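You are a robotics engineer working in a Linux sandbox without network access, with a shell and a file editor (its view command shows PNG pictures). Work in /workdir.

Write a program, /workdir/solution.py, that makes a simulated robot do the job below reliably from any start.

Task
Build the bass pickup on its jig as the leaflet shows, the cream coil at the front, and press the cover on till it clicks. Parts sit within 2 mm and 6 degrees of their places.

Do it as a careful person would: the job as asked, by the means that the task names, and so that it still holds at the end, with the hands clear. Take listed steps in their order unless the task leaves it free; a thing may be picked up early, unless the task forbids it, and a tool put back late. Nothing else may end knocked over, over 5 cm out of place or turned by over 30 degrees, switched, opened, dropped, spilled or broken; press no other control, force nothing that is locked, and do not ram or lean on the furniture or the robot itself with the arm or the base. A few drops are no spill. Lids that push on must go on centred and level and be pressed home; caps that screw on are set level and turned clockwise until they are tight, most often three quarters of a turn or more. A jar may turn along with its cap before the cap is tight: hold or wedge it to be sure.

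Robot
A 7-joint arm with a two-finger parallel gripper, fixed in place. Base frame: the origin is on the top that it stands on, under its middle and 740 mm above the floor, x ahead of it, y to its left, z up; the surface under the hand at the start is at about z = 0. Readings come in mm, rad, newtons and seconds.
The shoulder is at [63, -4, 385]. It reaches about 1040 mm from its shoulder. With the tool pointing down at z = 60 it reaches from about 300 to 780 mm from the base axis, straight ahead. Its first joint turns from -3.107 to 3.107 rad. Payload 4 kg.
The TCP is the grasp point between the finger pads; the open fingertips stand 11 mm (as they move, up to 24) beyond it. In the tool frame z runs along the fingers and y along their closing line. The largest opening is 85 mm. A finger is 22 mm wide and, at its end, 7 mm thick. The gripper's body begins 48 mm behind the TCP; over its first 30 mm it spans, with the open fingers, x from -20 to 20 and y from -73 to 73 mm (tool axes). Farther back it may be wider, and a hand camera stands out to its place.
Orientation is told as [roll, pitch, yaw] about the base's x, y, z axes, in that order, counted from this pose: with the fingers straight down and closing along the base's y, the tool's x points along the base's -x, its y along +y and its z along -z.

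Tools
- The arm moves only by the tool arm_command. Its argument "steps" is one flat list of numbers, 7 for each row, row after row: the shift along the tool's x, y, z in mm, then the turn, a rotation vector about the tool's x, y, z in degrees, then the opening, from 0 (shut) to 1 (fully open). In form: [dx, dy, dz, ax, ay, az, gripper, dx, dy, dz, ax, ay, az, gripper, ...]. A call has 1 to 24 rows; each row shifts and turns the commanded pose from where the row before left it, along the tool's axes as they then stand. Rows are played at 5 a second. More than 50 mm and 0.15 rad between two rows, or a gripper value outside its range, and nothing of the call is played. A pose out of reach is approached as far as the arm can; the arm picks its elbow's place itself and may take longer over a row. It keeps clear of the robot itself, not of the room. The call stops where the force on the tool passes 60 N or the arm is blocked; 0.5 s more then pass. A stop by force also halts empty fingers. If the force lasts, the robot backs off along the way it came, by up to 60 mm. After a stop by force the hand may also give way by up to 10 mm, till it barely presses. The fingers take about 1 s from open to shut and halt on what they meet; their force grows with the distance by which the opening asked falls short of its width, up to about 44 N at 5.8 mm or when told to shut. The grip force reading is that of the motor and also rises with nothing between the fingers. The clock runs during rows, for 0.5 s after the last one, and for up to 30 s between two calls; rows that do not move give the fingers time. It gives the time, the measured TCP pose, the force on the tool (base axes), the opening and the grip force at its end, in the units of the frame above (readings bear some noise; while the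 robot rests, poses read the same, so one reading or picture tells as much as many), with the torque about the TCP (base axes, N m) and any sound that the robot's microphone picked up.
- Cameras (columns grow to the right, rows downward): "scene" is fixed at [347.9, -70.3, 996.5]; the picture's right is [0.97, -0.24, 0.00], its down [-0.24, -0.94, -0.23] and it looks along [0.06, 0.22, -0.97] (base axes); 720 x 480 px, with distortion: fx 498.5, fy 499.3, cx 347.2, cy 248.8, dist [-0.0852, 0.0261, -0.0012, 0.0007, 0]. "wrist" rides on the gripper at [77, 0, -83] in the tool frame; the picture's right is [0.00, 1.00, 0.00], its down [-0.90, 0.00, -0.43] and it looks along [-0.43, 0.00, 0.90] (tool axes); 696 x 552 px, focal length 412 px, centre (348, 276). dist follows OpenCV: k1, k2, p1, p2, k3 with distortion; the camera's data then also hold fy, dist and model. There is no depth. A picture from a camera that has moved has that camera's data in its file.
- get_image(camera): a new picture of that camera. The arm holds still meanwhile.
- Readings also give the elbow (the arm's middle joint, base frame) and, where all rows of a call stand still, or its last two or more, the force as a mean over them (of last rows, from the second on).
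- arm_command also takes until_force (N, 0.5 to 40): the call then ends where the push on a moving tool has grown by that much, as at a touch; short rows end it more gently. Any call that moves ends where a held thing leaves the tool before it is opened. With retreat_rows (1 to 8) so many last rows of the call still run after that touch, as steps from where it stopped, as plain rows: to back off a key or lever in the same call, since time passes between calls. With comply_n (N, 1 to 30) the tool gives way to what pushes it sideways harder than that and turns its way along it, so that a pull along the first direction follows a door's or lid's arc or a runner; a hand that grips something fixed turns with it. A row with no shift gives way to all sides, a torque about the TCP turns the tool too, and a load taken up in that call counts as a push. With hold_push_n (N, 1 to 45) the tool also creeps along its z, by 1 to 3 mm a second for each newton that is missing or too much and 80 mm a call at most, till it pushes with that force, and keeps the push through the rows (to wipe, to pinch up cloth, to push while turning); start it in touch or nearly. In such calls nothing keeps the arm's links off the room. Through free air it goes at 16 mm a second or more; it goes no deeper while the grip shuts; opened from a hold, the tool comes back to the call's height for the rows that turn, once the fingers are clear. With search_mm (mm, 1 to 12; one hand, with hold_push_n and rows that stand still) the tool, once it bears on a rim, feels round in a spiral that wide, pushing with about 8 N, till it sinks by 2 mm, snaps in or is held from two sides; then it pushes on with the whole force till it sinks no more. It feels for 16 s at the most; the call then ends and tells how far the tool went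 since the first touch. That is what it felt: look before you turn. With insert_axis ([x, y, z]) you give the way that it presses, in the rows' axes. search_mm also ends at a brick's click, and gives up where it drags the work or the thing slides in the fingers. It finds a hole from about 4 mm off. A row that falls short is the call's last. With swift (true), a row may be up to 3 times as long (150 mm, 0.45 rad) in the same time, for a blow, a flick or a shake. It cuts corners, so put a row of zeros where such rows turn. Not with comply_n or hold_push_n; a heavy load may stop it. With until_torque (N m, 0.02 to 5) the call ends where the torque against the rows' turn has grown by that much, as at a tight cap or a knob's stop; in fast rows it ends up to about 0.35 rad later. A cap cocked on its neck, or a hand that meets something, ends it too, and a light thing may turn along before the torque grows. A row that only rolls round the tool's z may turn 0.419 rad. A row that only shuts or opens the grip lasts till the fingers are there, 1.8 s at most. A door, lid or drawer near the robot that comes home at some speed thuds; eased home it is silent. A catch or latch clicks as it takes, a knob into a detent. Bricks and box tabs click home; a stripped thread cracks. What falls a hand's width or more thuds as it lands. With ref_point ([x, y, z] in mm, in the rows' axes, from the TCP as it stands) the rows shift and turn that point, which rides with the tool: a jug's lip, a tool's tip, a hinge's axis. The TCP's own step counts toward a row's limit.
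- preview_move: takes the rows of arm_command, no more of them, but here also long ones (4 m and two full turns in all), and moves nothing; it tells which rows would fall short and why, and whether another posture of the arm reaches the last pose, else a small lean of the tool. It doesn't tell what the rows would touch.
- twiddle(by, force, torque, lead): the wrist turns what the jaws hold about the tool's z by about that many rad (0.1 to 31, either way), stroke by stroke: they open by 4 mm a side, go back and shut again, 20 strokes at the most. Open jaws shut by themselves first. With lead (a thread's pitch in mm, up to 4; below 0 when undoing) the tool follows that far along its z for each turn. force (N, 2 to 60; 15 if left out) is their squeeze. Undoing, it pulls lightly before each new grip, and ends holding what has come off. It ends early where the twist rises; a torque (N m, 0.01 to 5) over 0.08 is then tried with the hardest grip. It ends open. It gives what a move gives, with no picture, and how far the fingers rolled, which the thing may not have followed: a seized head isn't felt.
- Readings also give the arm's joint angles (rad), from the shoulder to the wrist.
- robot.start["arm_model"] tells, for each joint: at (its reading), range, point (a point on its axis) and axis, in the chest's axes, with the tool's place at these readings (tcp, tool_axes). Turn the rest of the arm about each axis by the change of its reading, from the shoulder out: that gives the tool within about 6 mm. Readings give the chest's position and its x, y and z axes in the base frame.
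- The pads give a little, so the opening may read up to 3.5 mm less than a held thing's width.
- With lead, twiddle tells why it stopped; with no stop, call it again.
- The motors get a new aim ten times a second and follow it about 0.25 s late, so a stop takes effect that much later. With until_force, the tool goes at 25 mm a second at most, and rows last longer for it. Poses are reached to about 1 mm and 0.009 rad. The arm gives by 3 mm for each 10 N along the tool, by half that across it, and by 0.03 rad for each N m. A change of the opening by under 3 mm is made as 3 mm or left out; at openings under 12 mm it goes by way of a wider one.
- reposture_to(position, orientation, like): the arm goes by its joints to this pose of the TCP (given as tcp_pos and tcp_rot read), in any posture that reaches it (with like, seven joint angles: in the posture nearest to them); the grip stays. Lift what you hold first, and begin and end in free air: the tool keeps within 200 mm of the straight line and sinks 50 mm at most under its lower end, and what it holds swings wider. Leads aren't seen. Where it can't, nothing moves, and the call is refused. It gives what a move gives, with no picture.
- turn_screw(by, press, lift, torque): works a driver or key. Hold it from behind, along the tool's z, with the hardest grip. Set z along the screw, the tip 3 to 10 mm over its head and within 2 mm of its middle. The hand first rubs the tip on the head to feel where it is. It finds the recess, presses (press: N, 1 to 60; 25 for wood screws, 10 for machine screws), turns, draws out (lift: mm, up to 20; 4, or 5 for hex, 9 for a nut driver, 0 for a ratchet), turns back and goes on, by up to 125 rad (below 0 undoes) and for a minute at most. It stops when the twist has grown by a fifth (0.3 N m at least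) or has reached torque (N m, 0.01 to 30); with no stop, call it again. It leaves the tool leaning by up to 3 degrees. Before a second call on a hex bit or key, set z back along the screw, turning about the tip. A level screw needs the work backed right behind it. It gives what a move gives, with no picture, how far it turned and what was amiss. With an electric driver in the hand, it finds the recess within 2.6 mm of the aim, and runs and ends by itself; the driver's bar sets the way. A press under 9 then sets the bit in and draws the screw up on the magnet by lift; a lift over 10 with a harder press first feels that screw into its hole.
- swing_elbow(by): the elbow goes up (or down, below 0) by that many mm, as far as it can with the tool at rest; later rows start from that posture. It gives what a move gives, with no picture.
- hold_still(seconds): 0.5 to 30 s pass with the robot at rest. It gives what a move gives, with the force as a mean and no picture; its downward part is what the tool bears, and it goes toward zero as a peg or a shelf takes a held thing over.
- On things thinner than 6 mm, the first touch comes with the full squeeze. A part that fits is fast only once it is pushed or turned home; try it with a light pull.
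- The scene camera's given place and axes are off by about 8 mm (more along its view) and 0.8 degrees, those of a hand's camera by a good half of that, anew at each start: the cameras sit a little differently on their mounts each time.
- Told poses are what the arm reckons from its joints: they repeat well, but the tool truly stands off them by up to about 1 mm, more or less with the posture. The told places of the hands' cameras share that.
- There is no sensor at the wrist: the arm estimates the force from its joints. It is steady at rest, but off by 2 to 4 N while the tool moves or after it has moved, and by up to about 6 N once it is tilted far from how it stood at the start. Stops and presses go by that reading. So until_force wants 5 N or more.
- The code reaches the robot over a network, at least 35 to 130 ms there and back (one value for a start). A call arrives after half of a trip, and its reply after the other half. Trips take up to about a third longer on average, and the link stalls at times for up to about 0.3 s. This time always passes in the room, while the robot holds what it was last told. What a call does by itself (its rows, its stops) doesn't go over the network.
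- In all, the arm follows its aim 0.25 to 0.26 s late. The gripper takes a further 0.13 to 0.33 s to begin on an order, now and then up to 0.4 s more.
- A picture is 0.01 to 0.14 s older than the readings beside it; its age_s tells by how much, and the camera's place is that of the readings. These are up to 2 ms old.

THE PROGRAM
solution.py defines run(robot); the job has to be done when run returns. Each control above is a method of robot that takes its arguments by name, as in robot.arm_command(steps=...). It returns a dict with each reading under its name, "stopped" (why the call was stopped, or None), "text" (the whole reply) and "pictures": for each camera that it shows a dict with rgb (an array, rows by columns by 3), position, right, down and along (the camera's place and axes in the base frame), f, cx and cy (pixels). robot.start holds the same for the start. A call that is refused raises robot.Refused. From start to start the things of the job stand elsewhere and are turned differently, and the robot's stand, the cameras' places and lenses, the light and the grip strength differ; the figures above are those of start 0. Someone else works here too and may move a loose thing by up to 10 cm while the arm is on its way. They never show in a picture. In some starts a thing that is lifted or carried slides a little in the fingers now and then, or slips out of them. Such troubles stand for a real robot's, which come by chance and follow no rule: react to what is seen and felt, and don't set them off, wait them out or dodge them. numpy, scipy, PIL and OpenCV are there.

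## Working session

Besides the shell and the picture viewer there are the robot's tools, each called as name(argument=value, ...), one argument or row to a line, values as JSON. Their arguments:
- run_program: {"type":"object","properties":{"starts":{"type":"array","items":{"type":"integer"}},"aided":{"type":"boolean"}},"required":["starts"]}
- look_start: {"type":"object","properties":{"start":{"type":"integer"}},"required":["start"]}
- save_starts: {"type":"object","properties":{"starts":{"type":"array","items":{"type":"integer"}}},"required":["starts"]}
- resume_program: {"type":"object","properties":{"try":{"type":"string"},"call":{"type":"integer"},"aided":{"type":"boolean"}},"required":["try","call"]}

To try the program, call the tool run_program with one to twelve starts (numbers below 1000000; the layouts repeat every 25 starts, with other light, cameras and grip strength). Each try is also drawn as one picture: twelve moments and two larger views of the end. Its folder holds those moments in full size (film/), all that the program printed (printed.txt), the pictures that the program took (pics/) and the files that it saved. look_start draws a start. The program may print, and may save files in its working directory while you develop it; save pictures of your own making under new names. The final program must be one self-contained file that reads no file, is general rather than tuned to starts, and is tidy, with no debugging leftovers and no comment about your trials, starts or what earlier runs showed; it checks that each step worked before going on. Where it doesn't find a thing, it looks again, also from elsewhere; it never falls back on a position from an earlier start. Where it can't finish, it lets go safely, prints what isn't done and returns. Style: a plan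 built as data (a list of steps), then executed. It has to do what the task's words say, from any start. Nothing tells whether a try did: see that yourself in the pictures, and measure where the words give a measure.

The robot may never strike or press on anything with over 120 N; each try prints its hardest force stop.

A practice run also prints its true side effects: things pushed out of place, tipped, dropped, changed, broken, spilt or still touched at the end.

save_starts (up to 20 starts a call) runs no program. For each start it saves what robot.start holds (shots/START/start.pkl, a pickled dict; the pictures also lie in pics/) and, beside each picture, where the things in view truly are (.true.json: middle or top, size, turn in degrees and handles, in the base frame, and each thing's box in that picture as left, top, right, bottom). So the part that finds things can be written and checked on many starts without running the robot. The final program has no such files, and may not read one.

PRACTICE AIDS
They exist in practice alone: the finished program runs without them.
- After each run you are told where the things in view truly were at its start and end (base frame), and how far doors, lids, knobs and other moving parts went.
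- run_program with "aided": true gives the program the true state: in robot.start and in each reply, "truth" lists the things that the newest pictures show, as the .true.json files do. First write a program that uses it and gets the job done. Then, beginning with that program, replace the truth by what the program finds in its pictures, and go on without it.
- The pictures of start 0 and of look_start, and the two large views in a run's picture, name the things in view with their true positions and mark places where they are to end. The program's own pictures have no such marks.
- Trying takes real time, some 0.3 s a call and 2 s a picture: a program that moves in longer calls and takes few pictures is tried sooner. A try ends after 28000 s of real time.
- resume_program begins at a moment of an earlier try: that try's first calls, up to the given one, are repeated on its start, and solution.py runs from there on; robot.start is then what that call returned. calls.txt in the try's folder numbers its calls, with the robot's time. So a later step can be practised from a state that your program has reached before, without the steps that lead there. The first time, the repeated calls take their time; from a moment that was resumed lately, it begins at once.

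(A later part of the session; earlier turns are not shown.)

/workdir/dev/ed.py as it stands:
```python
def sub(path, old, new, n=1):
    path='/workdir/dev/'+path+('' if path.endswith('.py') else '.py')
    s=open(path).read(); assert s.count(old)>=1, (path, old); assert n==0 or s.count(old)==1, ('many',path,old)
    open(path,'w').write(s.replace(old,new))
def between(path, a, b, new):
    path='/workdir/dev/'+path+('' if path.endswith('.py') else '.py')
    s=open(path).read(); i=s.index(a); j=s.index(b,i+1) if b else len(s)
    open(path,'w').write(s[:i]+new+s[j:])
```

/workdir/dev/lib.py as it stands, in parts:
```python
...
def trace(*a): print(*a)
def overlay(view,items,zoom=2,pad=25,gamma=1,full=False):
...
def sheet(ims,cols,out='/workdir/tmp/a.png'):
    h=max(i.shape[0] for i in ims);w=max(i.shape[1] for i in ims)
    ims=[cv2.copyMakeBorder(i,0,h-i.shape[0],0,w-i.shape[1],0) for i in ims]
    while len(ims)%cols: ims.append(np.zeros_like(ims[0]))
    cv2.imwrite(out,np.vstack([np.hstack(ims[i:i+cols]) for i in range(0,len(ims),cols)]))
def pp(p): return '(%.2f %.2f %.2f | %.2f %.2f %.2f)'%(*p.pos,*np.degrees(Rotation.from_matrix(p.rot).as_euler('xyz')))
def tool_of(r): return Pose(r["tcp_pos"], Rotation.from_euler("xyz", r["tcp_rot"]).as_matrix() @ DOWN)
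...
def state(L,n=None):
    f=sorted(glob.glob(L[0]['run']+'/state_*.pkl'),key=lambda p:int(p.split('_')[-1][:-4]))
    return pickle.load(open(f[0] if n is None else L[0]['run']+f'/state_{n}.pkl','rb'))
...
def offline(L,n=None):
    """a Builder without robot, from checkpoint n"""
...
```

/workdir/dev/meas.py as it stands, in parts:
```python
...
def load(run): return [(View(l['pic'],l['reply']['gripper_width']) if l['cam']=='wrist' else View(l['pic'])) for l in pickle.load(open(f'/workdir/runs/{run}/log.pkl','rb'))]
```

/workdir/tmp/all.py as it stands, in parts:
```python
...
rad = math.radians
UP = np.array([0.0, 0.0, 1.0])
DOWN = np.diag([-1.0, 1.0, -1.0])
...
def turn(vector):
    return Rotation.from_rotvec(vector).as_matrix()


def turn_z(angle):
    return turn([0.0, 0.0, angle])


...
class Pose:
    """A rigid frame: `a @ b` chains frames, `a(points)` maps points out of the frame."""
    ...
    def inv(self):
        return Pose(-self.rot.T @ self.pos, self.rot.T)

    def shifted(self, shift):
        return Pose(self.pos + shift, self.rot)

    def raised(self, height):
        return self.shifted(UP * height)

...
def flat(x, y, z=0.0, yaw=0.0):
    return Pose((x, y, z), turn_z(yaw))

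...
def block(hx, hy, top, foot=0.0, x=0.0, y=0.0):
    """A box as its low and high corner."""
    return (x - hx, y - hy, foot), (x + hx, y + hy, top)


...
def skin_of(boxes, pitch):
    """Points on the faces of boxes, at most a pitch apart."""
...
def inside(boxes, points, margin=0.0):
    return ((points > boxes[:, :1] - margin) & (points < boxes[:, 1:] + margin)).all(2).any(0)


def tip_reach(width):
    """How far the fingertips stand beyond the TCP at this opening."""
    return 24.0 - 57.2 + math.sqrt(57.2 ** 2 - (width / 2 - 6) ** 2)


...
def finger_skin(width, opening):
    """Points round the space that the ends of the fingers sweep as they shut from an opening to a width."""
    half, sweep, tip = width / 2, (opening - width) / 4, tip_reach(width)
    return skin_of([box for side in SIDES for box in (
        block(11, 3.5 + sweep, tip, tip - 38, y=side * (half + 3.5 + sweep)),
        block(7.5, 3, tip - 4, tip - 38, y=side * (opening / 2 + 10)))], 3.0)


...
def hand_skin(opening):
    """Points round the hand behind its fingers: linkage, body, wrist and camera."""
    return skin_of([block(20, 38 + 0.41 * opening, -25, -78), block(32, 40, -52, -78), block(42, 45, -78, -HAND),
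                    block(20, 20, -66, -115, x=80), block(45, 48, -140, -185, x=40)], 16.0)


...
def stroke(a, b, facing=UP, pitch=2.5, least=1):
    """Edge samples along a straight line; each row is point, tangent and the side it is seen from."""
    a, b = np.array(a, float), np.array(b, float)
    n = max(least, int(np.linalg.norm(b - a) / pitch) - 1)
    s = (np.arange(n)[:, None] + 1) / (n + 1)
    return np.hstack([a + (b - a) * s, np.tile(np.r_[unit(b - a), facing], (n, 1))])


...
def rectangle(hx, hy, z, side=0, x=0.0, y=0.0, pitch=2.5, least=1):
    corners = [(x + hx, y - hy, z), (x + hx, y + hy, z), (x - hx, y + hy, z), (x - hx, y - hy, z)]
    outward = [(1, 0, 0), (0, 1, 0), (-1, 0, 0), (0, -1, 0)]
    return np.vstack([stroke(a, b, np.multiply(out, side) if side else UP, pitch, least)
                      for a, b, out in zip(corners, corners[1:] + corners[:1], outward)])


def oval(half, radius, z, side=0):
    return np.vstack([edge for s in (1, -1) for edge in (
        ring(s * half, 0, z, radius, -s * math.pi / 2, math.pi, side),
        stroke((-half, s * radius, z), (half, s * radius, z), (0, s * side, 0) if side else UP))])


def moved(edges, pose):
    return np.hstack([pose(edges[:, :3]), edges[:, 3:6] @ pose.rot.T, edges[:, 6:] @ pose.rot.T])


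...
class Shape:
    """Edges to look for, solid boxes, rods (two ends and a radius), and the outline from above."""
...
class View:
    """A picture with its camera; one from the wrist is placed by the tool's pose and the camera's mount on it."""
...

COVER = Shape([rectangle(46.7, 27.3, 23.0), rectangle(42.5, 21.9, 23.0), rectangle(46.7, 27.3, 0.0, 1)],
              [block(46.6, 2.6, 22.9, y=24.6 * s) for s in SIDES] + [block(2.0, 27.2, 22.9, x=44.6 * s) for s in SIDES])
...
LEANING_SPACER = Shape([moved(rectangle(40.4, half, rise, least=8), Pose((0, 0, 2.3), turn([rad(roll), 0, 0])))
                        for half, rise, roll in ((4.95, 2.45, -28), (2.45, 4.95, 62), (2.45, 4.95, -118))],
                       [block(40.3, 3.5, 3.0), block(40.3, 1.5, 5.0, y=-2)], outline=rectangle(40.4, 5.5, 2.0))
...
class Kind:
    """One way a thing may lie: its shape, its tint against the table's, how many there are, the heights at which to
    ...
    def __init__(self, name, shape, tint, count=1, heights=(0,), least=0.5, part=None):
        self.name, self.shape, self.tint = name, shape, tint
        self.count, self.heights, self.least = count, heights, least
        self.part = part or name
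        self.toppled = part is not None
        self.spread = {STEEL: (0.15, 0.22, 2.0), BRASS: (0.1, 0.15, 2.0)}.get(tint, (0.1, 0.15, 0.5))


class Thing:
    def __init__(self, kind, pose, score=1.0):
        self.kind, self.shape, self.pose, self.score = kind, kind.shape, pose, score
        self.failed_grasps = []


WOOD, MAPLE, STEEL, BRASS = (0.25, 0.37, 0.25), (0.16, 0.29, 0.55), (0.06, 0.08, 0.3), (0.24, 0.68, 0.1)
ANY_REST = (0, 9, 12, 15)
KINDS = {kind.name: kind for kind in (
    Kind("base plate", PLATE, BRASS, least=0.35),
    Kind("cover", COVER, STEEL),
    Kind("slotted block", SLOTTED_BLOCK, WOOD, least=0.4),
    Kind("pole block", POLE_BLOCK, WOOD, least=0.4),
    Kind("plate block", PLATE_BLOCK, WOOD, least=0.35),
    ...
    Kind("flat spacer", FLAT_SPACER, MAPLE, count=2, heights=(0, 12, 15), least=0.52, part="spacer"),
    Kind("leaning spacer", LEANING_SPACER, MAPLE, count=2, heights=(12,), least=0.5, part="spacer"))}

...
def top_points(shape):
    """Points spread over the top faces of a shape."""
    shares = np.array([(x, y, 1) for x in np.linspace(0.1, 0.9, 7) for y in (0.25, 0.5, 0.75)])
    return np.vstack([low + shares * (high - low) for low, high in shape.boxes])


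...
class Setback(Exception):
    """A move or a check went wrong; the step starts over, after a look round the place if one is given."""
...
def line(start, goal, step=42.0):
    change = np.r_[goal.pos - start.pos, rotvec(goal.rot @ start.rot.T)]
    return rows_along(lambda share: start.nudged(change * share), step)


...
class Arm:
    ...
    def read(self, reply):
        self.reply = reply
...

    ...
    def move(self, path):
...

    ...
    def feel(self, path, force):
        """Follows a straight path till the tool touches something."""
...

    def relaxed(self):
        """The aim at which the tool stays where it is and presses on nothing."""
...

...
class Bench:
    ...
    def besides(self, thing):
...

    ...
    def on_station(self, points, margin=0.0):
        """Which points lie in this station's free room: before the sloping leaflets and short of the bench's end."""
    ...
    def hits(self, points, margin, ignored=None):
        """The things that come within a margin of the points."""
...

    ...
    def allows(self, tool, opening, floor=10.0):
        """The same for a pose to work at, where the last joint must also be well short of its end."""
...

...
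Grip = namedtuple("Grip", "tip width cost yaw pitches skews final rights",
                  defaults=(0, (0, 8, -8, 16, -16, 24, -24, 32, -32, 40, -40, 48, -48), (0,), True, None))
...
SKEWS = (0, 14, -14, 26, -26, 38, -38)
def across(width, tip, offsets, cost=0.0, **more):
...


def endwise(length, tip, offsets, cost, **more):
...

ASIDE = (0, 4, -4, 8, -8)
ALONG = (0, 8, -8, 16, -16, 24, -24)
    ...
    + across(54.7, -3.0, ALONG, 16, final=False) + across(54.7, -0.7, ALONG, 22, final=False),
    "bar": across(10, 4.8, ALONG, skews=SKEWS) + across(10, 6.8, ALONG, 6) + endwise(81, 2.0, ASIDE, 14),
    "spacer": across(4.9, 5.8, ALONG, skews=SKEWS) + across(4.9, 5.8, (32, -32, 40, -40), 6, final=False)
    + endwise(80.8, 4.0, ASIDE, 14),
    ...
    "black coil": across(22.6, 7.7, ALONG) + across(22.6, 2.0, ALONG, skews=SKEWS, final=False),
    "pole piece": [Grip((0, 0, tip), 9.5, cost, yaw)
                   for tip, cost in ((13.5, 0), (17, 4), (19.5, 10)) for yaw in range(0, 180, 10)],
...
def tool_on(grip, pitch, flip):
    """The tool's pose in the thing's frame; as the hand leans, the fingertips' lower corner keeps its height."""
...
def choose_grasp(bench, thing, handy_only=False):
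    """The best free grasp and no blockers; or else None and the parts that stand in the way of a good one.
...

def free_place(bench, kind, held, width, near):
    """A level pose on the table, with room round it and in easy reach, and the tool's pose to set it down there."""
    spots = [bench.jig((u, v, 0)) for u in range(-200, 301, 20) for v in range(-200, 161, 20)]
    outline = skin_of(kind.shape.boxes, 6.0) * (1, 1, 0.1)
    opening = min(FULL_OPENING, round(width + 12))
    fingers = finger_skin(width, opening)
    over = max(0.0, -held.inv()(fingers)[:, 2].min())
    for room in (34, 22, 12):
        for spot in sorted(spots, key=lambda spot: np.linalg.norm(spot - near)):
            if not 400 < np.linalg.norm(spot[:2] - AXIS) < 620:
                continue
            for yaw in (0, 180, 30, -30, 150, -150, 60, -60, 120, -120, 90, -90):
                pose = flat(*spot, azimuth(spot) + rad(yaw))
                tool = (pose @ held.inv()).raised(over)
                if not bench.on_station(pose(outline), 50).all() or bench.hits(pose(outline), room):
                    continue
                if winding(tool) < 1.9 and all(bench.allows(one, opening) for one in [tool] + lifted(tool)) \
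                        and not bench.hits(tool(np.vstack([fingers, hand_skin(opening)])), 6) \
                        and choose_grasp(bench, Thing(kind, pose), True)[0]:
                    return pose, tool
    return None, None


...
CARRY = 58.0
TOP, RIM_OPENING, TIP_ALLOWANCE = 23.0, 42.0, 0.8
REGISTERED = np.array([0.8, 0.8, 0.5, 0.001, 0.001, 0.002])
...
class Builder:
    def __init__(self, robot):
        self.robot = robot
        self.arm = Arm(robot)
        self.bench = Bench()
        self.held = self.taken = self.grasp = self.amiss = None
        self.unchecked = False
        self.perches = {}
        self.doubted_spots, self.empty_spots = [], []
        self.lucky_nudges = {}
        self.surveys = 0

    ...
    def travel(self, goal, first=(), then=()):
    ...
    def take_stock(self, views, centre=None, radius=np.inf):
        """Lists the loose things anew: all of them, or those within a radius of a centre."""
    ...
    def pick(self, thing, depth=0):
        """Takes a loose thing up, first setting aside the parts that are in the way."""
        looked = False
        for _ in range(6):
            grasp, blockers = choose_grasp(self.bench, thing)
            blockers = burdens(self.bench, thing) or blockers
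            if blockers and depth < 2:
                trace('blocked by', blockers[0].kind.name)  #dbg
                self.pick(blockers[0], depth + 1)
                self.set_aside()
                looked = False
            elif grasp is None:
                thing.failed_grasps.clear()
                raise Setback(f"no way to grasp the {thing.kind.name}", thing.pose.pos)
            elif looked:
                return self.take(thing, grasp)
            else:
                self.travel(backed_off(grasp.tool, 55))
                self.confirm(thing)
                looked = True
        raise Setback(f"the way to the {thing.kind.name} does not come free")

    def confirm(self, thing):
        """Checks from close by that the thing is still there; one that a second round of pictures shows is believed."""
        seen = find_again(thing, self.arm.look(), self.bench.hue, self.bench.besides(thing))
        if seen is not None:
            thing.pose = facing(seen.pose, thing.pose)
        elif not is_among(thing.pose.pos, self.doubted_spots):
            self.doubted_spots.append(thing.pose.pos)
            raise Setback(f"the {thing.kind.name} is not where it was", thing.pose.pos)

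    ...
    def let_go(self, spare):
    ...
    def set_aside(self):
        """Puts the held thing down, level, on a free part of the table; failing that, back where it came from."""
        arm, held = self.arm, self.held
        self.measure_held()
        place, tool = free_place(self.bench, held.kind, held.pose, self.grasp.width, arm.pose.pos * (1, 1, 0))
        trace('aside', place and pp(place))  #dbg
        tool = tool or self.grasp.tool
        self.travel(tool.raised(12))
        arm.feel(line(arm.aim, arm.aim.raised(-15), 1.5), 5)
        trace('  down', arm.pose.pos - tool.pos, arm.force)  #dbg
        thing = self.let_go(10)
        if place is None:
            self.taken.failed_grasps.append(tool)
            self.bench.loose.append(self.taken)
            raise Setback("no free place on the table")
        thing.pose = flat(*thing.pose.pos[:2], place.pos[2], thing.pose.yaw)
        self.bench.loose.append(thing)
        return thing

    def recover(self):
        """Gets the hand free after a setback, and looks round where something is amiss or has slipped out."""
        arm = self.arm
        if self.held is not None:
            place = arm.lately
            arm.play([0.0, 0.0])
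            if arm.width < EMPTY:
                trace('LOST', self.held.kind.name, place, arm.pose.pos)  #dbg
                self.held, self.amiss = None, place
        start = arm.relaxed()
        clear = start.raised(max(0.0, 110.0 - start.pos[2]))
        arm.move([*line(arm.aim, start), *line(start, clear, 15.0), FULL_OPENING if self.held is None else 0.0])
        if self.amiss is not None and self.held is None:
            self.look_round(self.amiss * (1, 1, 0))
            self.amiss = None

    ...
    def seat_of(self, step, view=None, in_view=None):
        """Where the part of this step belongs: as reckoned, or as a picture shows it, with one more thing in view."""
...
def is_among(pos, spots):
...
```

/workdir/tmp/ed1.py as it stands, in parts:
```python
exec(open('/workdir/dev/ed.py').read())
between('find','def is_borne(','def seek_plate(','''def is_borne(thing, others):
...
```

View /workdir/tmp/a.png

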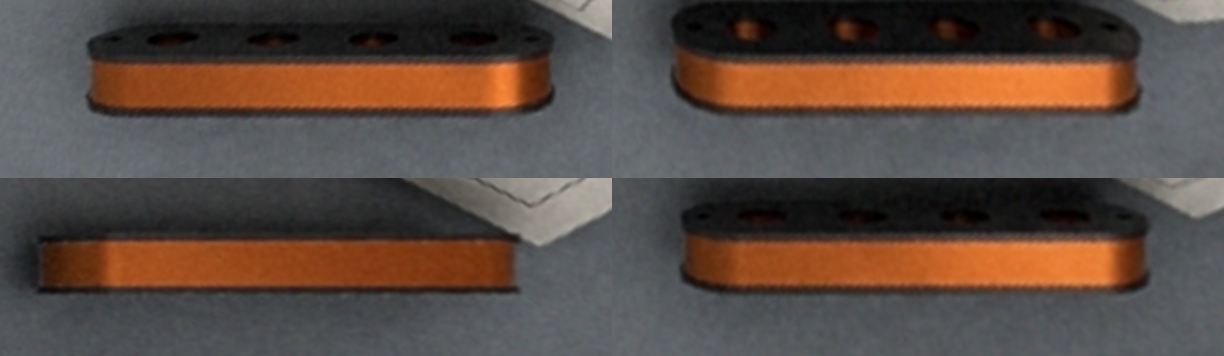

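```bash
cd /workdir && cat > tmp/e.py <<'E'
exec(open('/workdir/dev/ed.py').read())
sub('shapes','''COVER = Shape(''','''COIL_ON_EDGE = Shape([moved(oval(32.55, radius, y, 0.5), Pose((0, 0, 11.3), turn([s * math.pi / 2, 0, 0])))
                      for s in SIDES for radius, y in ((11.3, 5.5), (10.8, 4.2))]
                     + [stroke((43.0 * s, -4, 13.5), (43.0 * s, 4, 13.5), least=8) for s in SIDES],
                     [block(36, 4.1, 21.5), block(42.5, 5.3, 13, 9)], outline=rectangle(42, 4.4, 21.0))

COVER = Shape(''')
sub('find','''    Kind("leaning spacer", LEANING_SPACER, MAPLE, count=2, heights=(12,), least=0.5, part="spacer"))}''','''    Kind("leaning spacer", LEANING_SPACER, MAPLE, count=2, heights=(12,), least=0.5, part="spacer"),
    Kind("cream coil on edge", COIL_ON_EDGE, COPPER, heights=ANY_REST, least=0.4, part="cream coil"),
    Kind("black coil on edge", COIL_ON_EDGE, COPPER, heights=ANY_REST, least=0.4, part="black coil"))}''')
sub('find','''WOOD, MAPLE, STEEL, BRASS = (0.25, 0.37, 0.25), (0.16, 0.29, 0.55), (0.06, 0.08, 0.3), (0.24, 0.68, 0.1)
''','''WOOD, MAPLE = (0.25, 0.37, 0.25), (0.16, 0.29, 0.55)
STEEL, BRASS, COPPER = (0.06, 0.08, 0.3), (0.24, 0.68, 0.1), (0.68, 0.85, -0.1)
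SPREADS = {STEEL: (0.15, 0.22, 2.0), BRASS: (0.1, 0.15, 2.0), COPPER: (0.25, 0.35, 2.0)}
''')
sub('find','{STEEL: (0.15, 0.22, 2.0), BRASS: (0.1, 0.15, 2.0)}.get(tint, (0.1, 0.15, 0.5))','SPREADS.get(tint, (0.1, 0.15, 0.5))')
sub('find','''        self.failed_grasps = []
''','''        self.failed_grasps = []
''')
sub('grasp','''    "pole piece": [Grip((0, 0, tip), 9.5, cost, yaw)''','''    **{f"{coil} on edge": across(11, 9.0, ALONG, skews=SKEWS, final=False) + across(11, 16.0, ALONG, 5, final=False)
       for coil in ("cream coil", "black coil")},
    "pole piece": [Grip((0, 0, tip), 9.5, cost, yaw)''')
sub('grasp','''    "bar": across(10, 4.8, ALONG, skews=SKEWS) + across(10, 6.8, ALONG, 6) + endwise(81, 2.0, ASIDE, 14),''','''    "bar": across(10, 4.8, ALONG, skews=SKEWS) + across(10, 6.8, ALONG, 6) + endwise(81, 2.0, ASIDE, 14)
    + across(10, 2.0, (32, -32), 16, final=False),''')
sub('grasp','''                        and choose_grasp(bench, Thing(kind, pose), True)[0]:''','''                        and choose_grasp(bench, Thing(kind, pose), kind.shape is not COIL_ON_EDGE)[0]:''')
sub('grasp','''def free_place(''','''def crowding(thing, others):
    """How much of the room that fingers need round a thing is taken up by the others."""
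    hx, hy = np.abs(thing.shape.boxes[:, :, :2]).max((0, 1)) + 18
    room = thing.pose(np.mgrid[-hx:hx:4, -hy:hy:4, 4:17:12].reshape(3, -1).T)
    return sum(inside(other.shape.boxes, other.pose.inv()(room)).sum() for other in others)


def touch_on(bench, thing, shift):
    """A tool pose with the shut fingertips on top of a thing, from which they are free to go along a shift."""
    tops = top_points(thing.shape)
    spots = [top + (0, aside, 0) for top in tops[tops[:, 2] > tops[:, 2].max() - 1] for aside in (0, 8, -8)]
    for pitch, spot in itertools.product((0, 16, -16, 32, -32), sorted(spots, key=np.linalg.norm)):
        for yaw, flip in itertools.product((90, 0), (0, math.pi)):
            tool = thing.pose @ tool_on(Grip(spot, 0.0, 0, yaw), pitch, flip)
            if all(bench.allows(pose, 0) and not bench.hits(pose.raised(3)(finger_skin(0, 0)), 1.5, thing)
                   and not bench.hits(pose(hand_skin(0)), 8) for pose in (tool, tool.shifted(shift), tool.raised(40))):
                return tool
    return None


def choose_drag(bench, thing, spared):
    """For a thing that is hemmed in: what to drag, itself or a block beside it that is not spared, and how."""
    others = bench.besides(thing)
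    blocks = [other for other in bench.loose if other.kind.tint is WOOD and other.kind not in spared]
    options = []
    for mover in [thing] + [other for other in blocks if crowding(thing, [other])]:
        body = mover.pose(skin_of(mover.shape.boxes, 4.0) * 0.9) + 2 * UP
        for heading, distance in itertools.product(range(0, 360, 30), (14, 28)):
            shift = turn_z(mover.pose.yaw + rad(heading)) @ (distance, 0, 0)
            after = Thing(mover.kind, mover.pose.shifted(shift))
            if bench.on_station(body + shift, 10).all() \\
                    and not any(bench.hits(body + share * shift, 0, mover) for share in (0.5, 1)):
                left = crowding(after, others) if mover is thing else \\
                    crowding(thing, [after if other is mover else other for other in others]) + 10
                options.append((left + distance / 2, mover, shift))
    for cost, mover, shift in sorted(options, key=lambda option: option[0]):
        tool = touch_on(bench, mover, shift) if cost < crowding(thing, others) else None
        if tool is not None:
            return mover, tool, shift
    return None, None, None


def free_place(''')
sub('job','''                thing.failed_grasps.clear()
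                raise Setback(f"no way''','''                thing.failed_grasps.clear()
                if looked or not self.confirm_from_above(thing):
                    self.make_room(thing)
                raise Setback(f"no way''') if 0 else None
sub('job','''                thing.failed_grasps.clear()
''','''                self.make_room(thing)
''')
sub('job','''    def confirm(self, thing):''','''    def make_room(self, thing):
        """Where a second round of pictures still shows no way to a thing, drags it or a block beside it a little."""
        arm = self.arm
        if not is_among(thing.pose.pos, self.cramped_spots):
            return self.cramped_spots.append(thing.pose.pos)
        mover, tool, shift = choose_drag(self.bench, thing, self.dragged)
        trace('drag', mover and mover.kind.name, tool and pp(mover.pose.inv() @ tool @ Pose(rot=DOWN)), shift)  #dbg
        if mover is not None:
            self.dragged.append(mover.kind)
            self.travel(tool.raised(12), [0.0])
            arm.feel(line(arm.aim, tool.raised(-4), 1.5), 7)
            pressed = arm.aim.raised(-3)
            arm.move([pressed, *line(pressed, pressed.shifted(shift), 3.0), pressed.shifted(shift)])
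            trace('  dragged', arm.pose.pos - tool.pos, arm.force)  #dbg
            arm.move(line(arm.aim, arm.aim.raised(30), 10.0))

    def confirm(self, thing):''')
sub('job','''        self.doubted_spots, self.empty_spots = [], []
''','''        self.doubted_spots, self.empty_spots, self.cramped_spots, self.dragged = [], [], [], []
''')
sub('job','''        trace('  down', arm.pose.pos - tool.pos, arm.force)  #dbg
        thing = self.let_go(10)
''','''        trace('  down', arm.pose.pos - tool.pos, arm.force)  #dbg
        if held.shape is COIL_ON_EDGE and place is not None:
            return self.tip_over(place)
        thing = self.let_go(10)
''')
sub('job','''    def recover(self):''','''    def tip_over(self, place):
        """Opens round a coil that stands on its edge, and pushes its top over with one finger."""
        arm = self.arm
        self.held = None
        rest = arm.relaxed()
        start = rest.raised(place.pos[2] + 15 - rest((0, 0, tip_reach(TIPPING)))[2]) @ flat(0, TIPPING / 2 - 9)
        end = start.raised(7) @ flat(0, 20)
        arm.move([rest, TIPPING, TIPPING, *line(rest, start, 8.0), *line(start, end, 2.0), *line(end, end.raised(40))])
        raise Setback("a coil stood on its edge", place.pos)

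    def recover(self):''')
sub('job','TOP, RIM_OPENING, TIP_ALLOWANCE = 23.0, 42.0, 0.8','TOP, RIM_OPENING, TIPPING, TIP_ALLOWANCE = 23.0, 42.0, 36.0, 0.8')
E
python tmp/e.py; cat > tmp/q.py <<'E'
exec(open('/workdir/dev/lib.py').read())
def part(run,a,n):
    L=pickle.load(open(f'/workdir/runs/{run}/log.pkl','rb')); m=Pose(*L[-1]['mount'])
    V=[View(l['pic'],tool_of(l['reply']),m,l['reply']['gripper_width']) for l in L[a:a+n]]
    L[0]['run']='/workdir/runs/'+run; L[0]['jig']=Pose(*state(L)['jig']); return V,L
for run,a,ck,c,name in (('031_start155',50,159,(342,-361,0),'black coil'),('031_start162',30,65,(632,-209,0),'bar'),('031_start170',77,225,(300,-329,0),'spacer')):
    V,L=part(run,a,4); b,step,s=offline(L,ck); b.bench.built.append(Thing(KINDS[step.part],b.seat_of(step)))
    b.bench.loose=[t for t in b.bench.loose if t.kind.part!=name]
    import io,contextlib
    with contextlib.redirect_stdout(io.StringIO()): b.take_stock(V,np.array(c,float),150)
    for t in b.bench.loose:
        if t.kind.part==name:
            t0=time.time(); g,bl=choose_grasp(b.bench,t); print(t.kind.name,pp(t.pose),t.score,g and pp(t.pose.inv()@g.tool),time.time()-t0)
            if g is None:
                t0=time.time(); m,tool,sh=choose_drag(b.bench,t,[]); print(m and m.kind.name,tool and pp(m.pose.inv()@tool@Pose(rot=DOWN)),m and b.bench.jig.rot.T@sh,time.time()-t0)
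                if m: m.pose=m.pose.shifted(sh); g,bl=choose_grasp(b.bench,t); print('after',g and (pp(t.pose.inv()@g.tool),g.width))
            else:
                print(free_place(b.bench,g.kind,g.held,g.width,t.pose.pos)[0].pos); sheet([overlay(v,[(t.shape,t.pose)],3) for v in V],2)
    del V,L
E
python tmp/q.py
```

```text
black coil on edge (379.99 -372.53 -0.08 | 0.00 0.00 66.00) 0.737672263733111 (0.00 0.00 33.00 | 180.00 0.00 180.00) 0.2596719264984131
[ 330.49 -479.58   -0.3 ]
bar (602.77 -237.73 11.31 | -1.61 -0.61 -42.55) 0.6371138848741444 None 10.267463445663452
bar (-32.40 10.48 33.68 | 0.00 0.00 90.00) [12.98 24.81  0.  ] 0.7649924755096436
after ('(0.00 0.00 28.79 | 180.00 0.00 -0.00)', 10)
spacer (331.87 -329.96 9.13 | 0.00 0.00 88.06) 0.8545799498930584 (0.00 0.00 29.69 | 180.00 0.00 180.00) 0.3088104724884033
[ 389.75 -399.58    0.3 ]
```

```bash
cd /workdir; ls dev; cat dev/mk.sh; cat dev/x2.py; cat dev/rs.py
```

```text
ORDER
arm.py
base.py
bench.py
core.py
core_old.py
e1.py
e2.py
e3.py
e4.py
e5.py
ed.py
final.py
find.py
fit.py
grasp.py
head.txt
inj.py
job.py
kin.py
lib.py
meas.py
mk.sh
mont.py
rs.py
s1.py
shapes.py
st.sh
t2.sh
tr.sh
vis0.py
vis0_old.py
vis1.py
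x1.py
x2.py
x3.py
#!/bin/bash
cd /workdir/dev; for n in $(cat ORDER) "$@"; do cat $n.py; done > ../solution.py; python -m py_compile ../solution.py && wc -l ../solution.py

def run(robot):
    builder, k, tool = restore(robot, '/workdir/runs/024_start52/state_97.pkl')
    step = PLAN[k]; seat = builder.seat_of(step)
    builder.unchecked, builder.perches = True, {step.part: (seat.pos[2], seat.pos[2] + step.entry)}
    builder.arm.aim = builder.arm.pose
    try:
        builder.recover(None)
        for step in PLAN[k:k + 2]:
            trace('DONE' if builder.persist(builder.do_step, step) else 'FAILED', step.text)
    except Exception:
        import traceback; trace(traceback.format_exc())
    pickle.dump(LOG, open('log.pkl', 'wb'))


def restore(robot, path):
    s = pickle.load(open(path, 'rb'))
    robot.start['pictures'] = robot.get_image(camera='wrist')['pictures']
    robot = Spy(robot)
    b = Builder(robot)
    P = lambda p: None if p is None else Pose(*p)
    T = lambda ts: [Thing(KINDS.get(n) or Kind("jig", JIG, WOOD), P(p)) for n, p in ts]
    b.bench.jig, b.bench.leaflet, b.bench.hue = P(s['jig']), P(s['leaflet']), s['hue']
    b.bench.leaflet_half = LEAFLET_HALF + 10
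    b.arm.mount, b.arm.aim, b.arm.opening = P(s['mount']), P(s['aim']), s['opening']
    b.bench.loose, b.bench.built = T(s['loose']), T(s['built'])
    b.held = (T(s['held']) or [None])[0]
    g = s['grasp']
    b.grasp = g and Grasp(P(g[0]), P(g[1]), KINDS[g[2]], *g[3:])
    robot.n = int(path.split('_')[-1][:-4])
    return b, s['step'], P(s['tool'])
```

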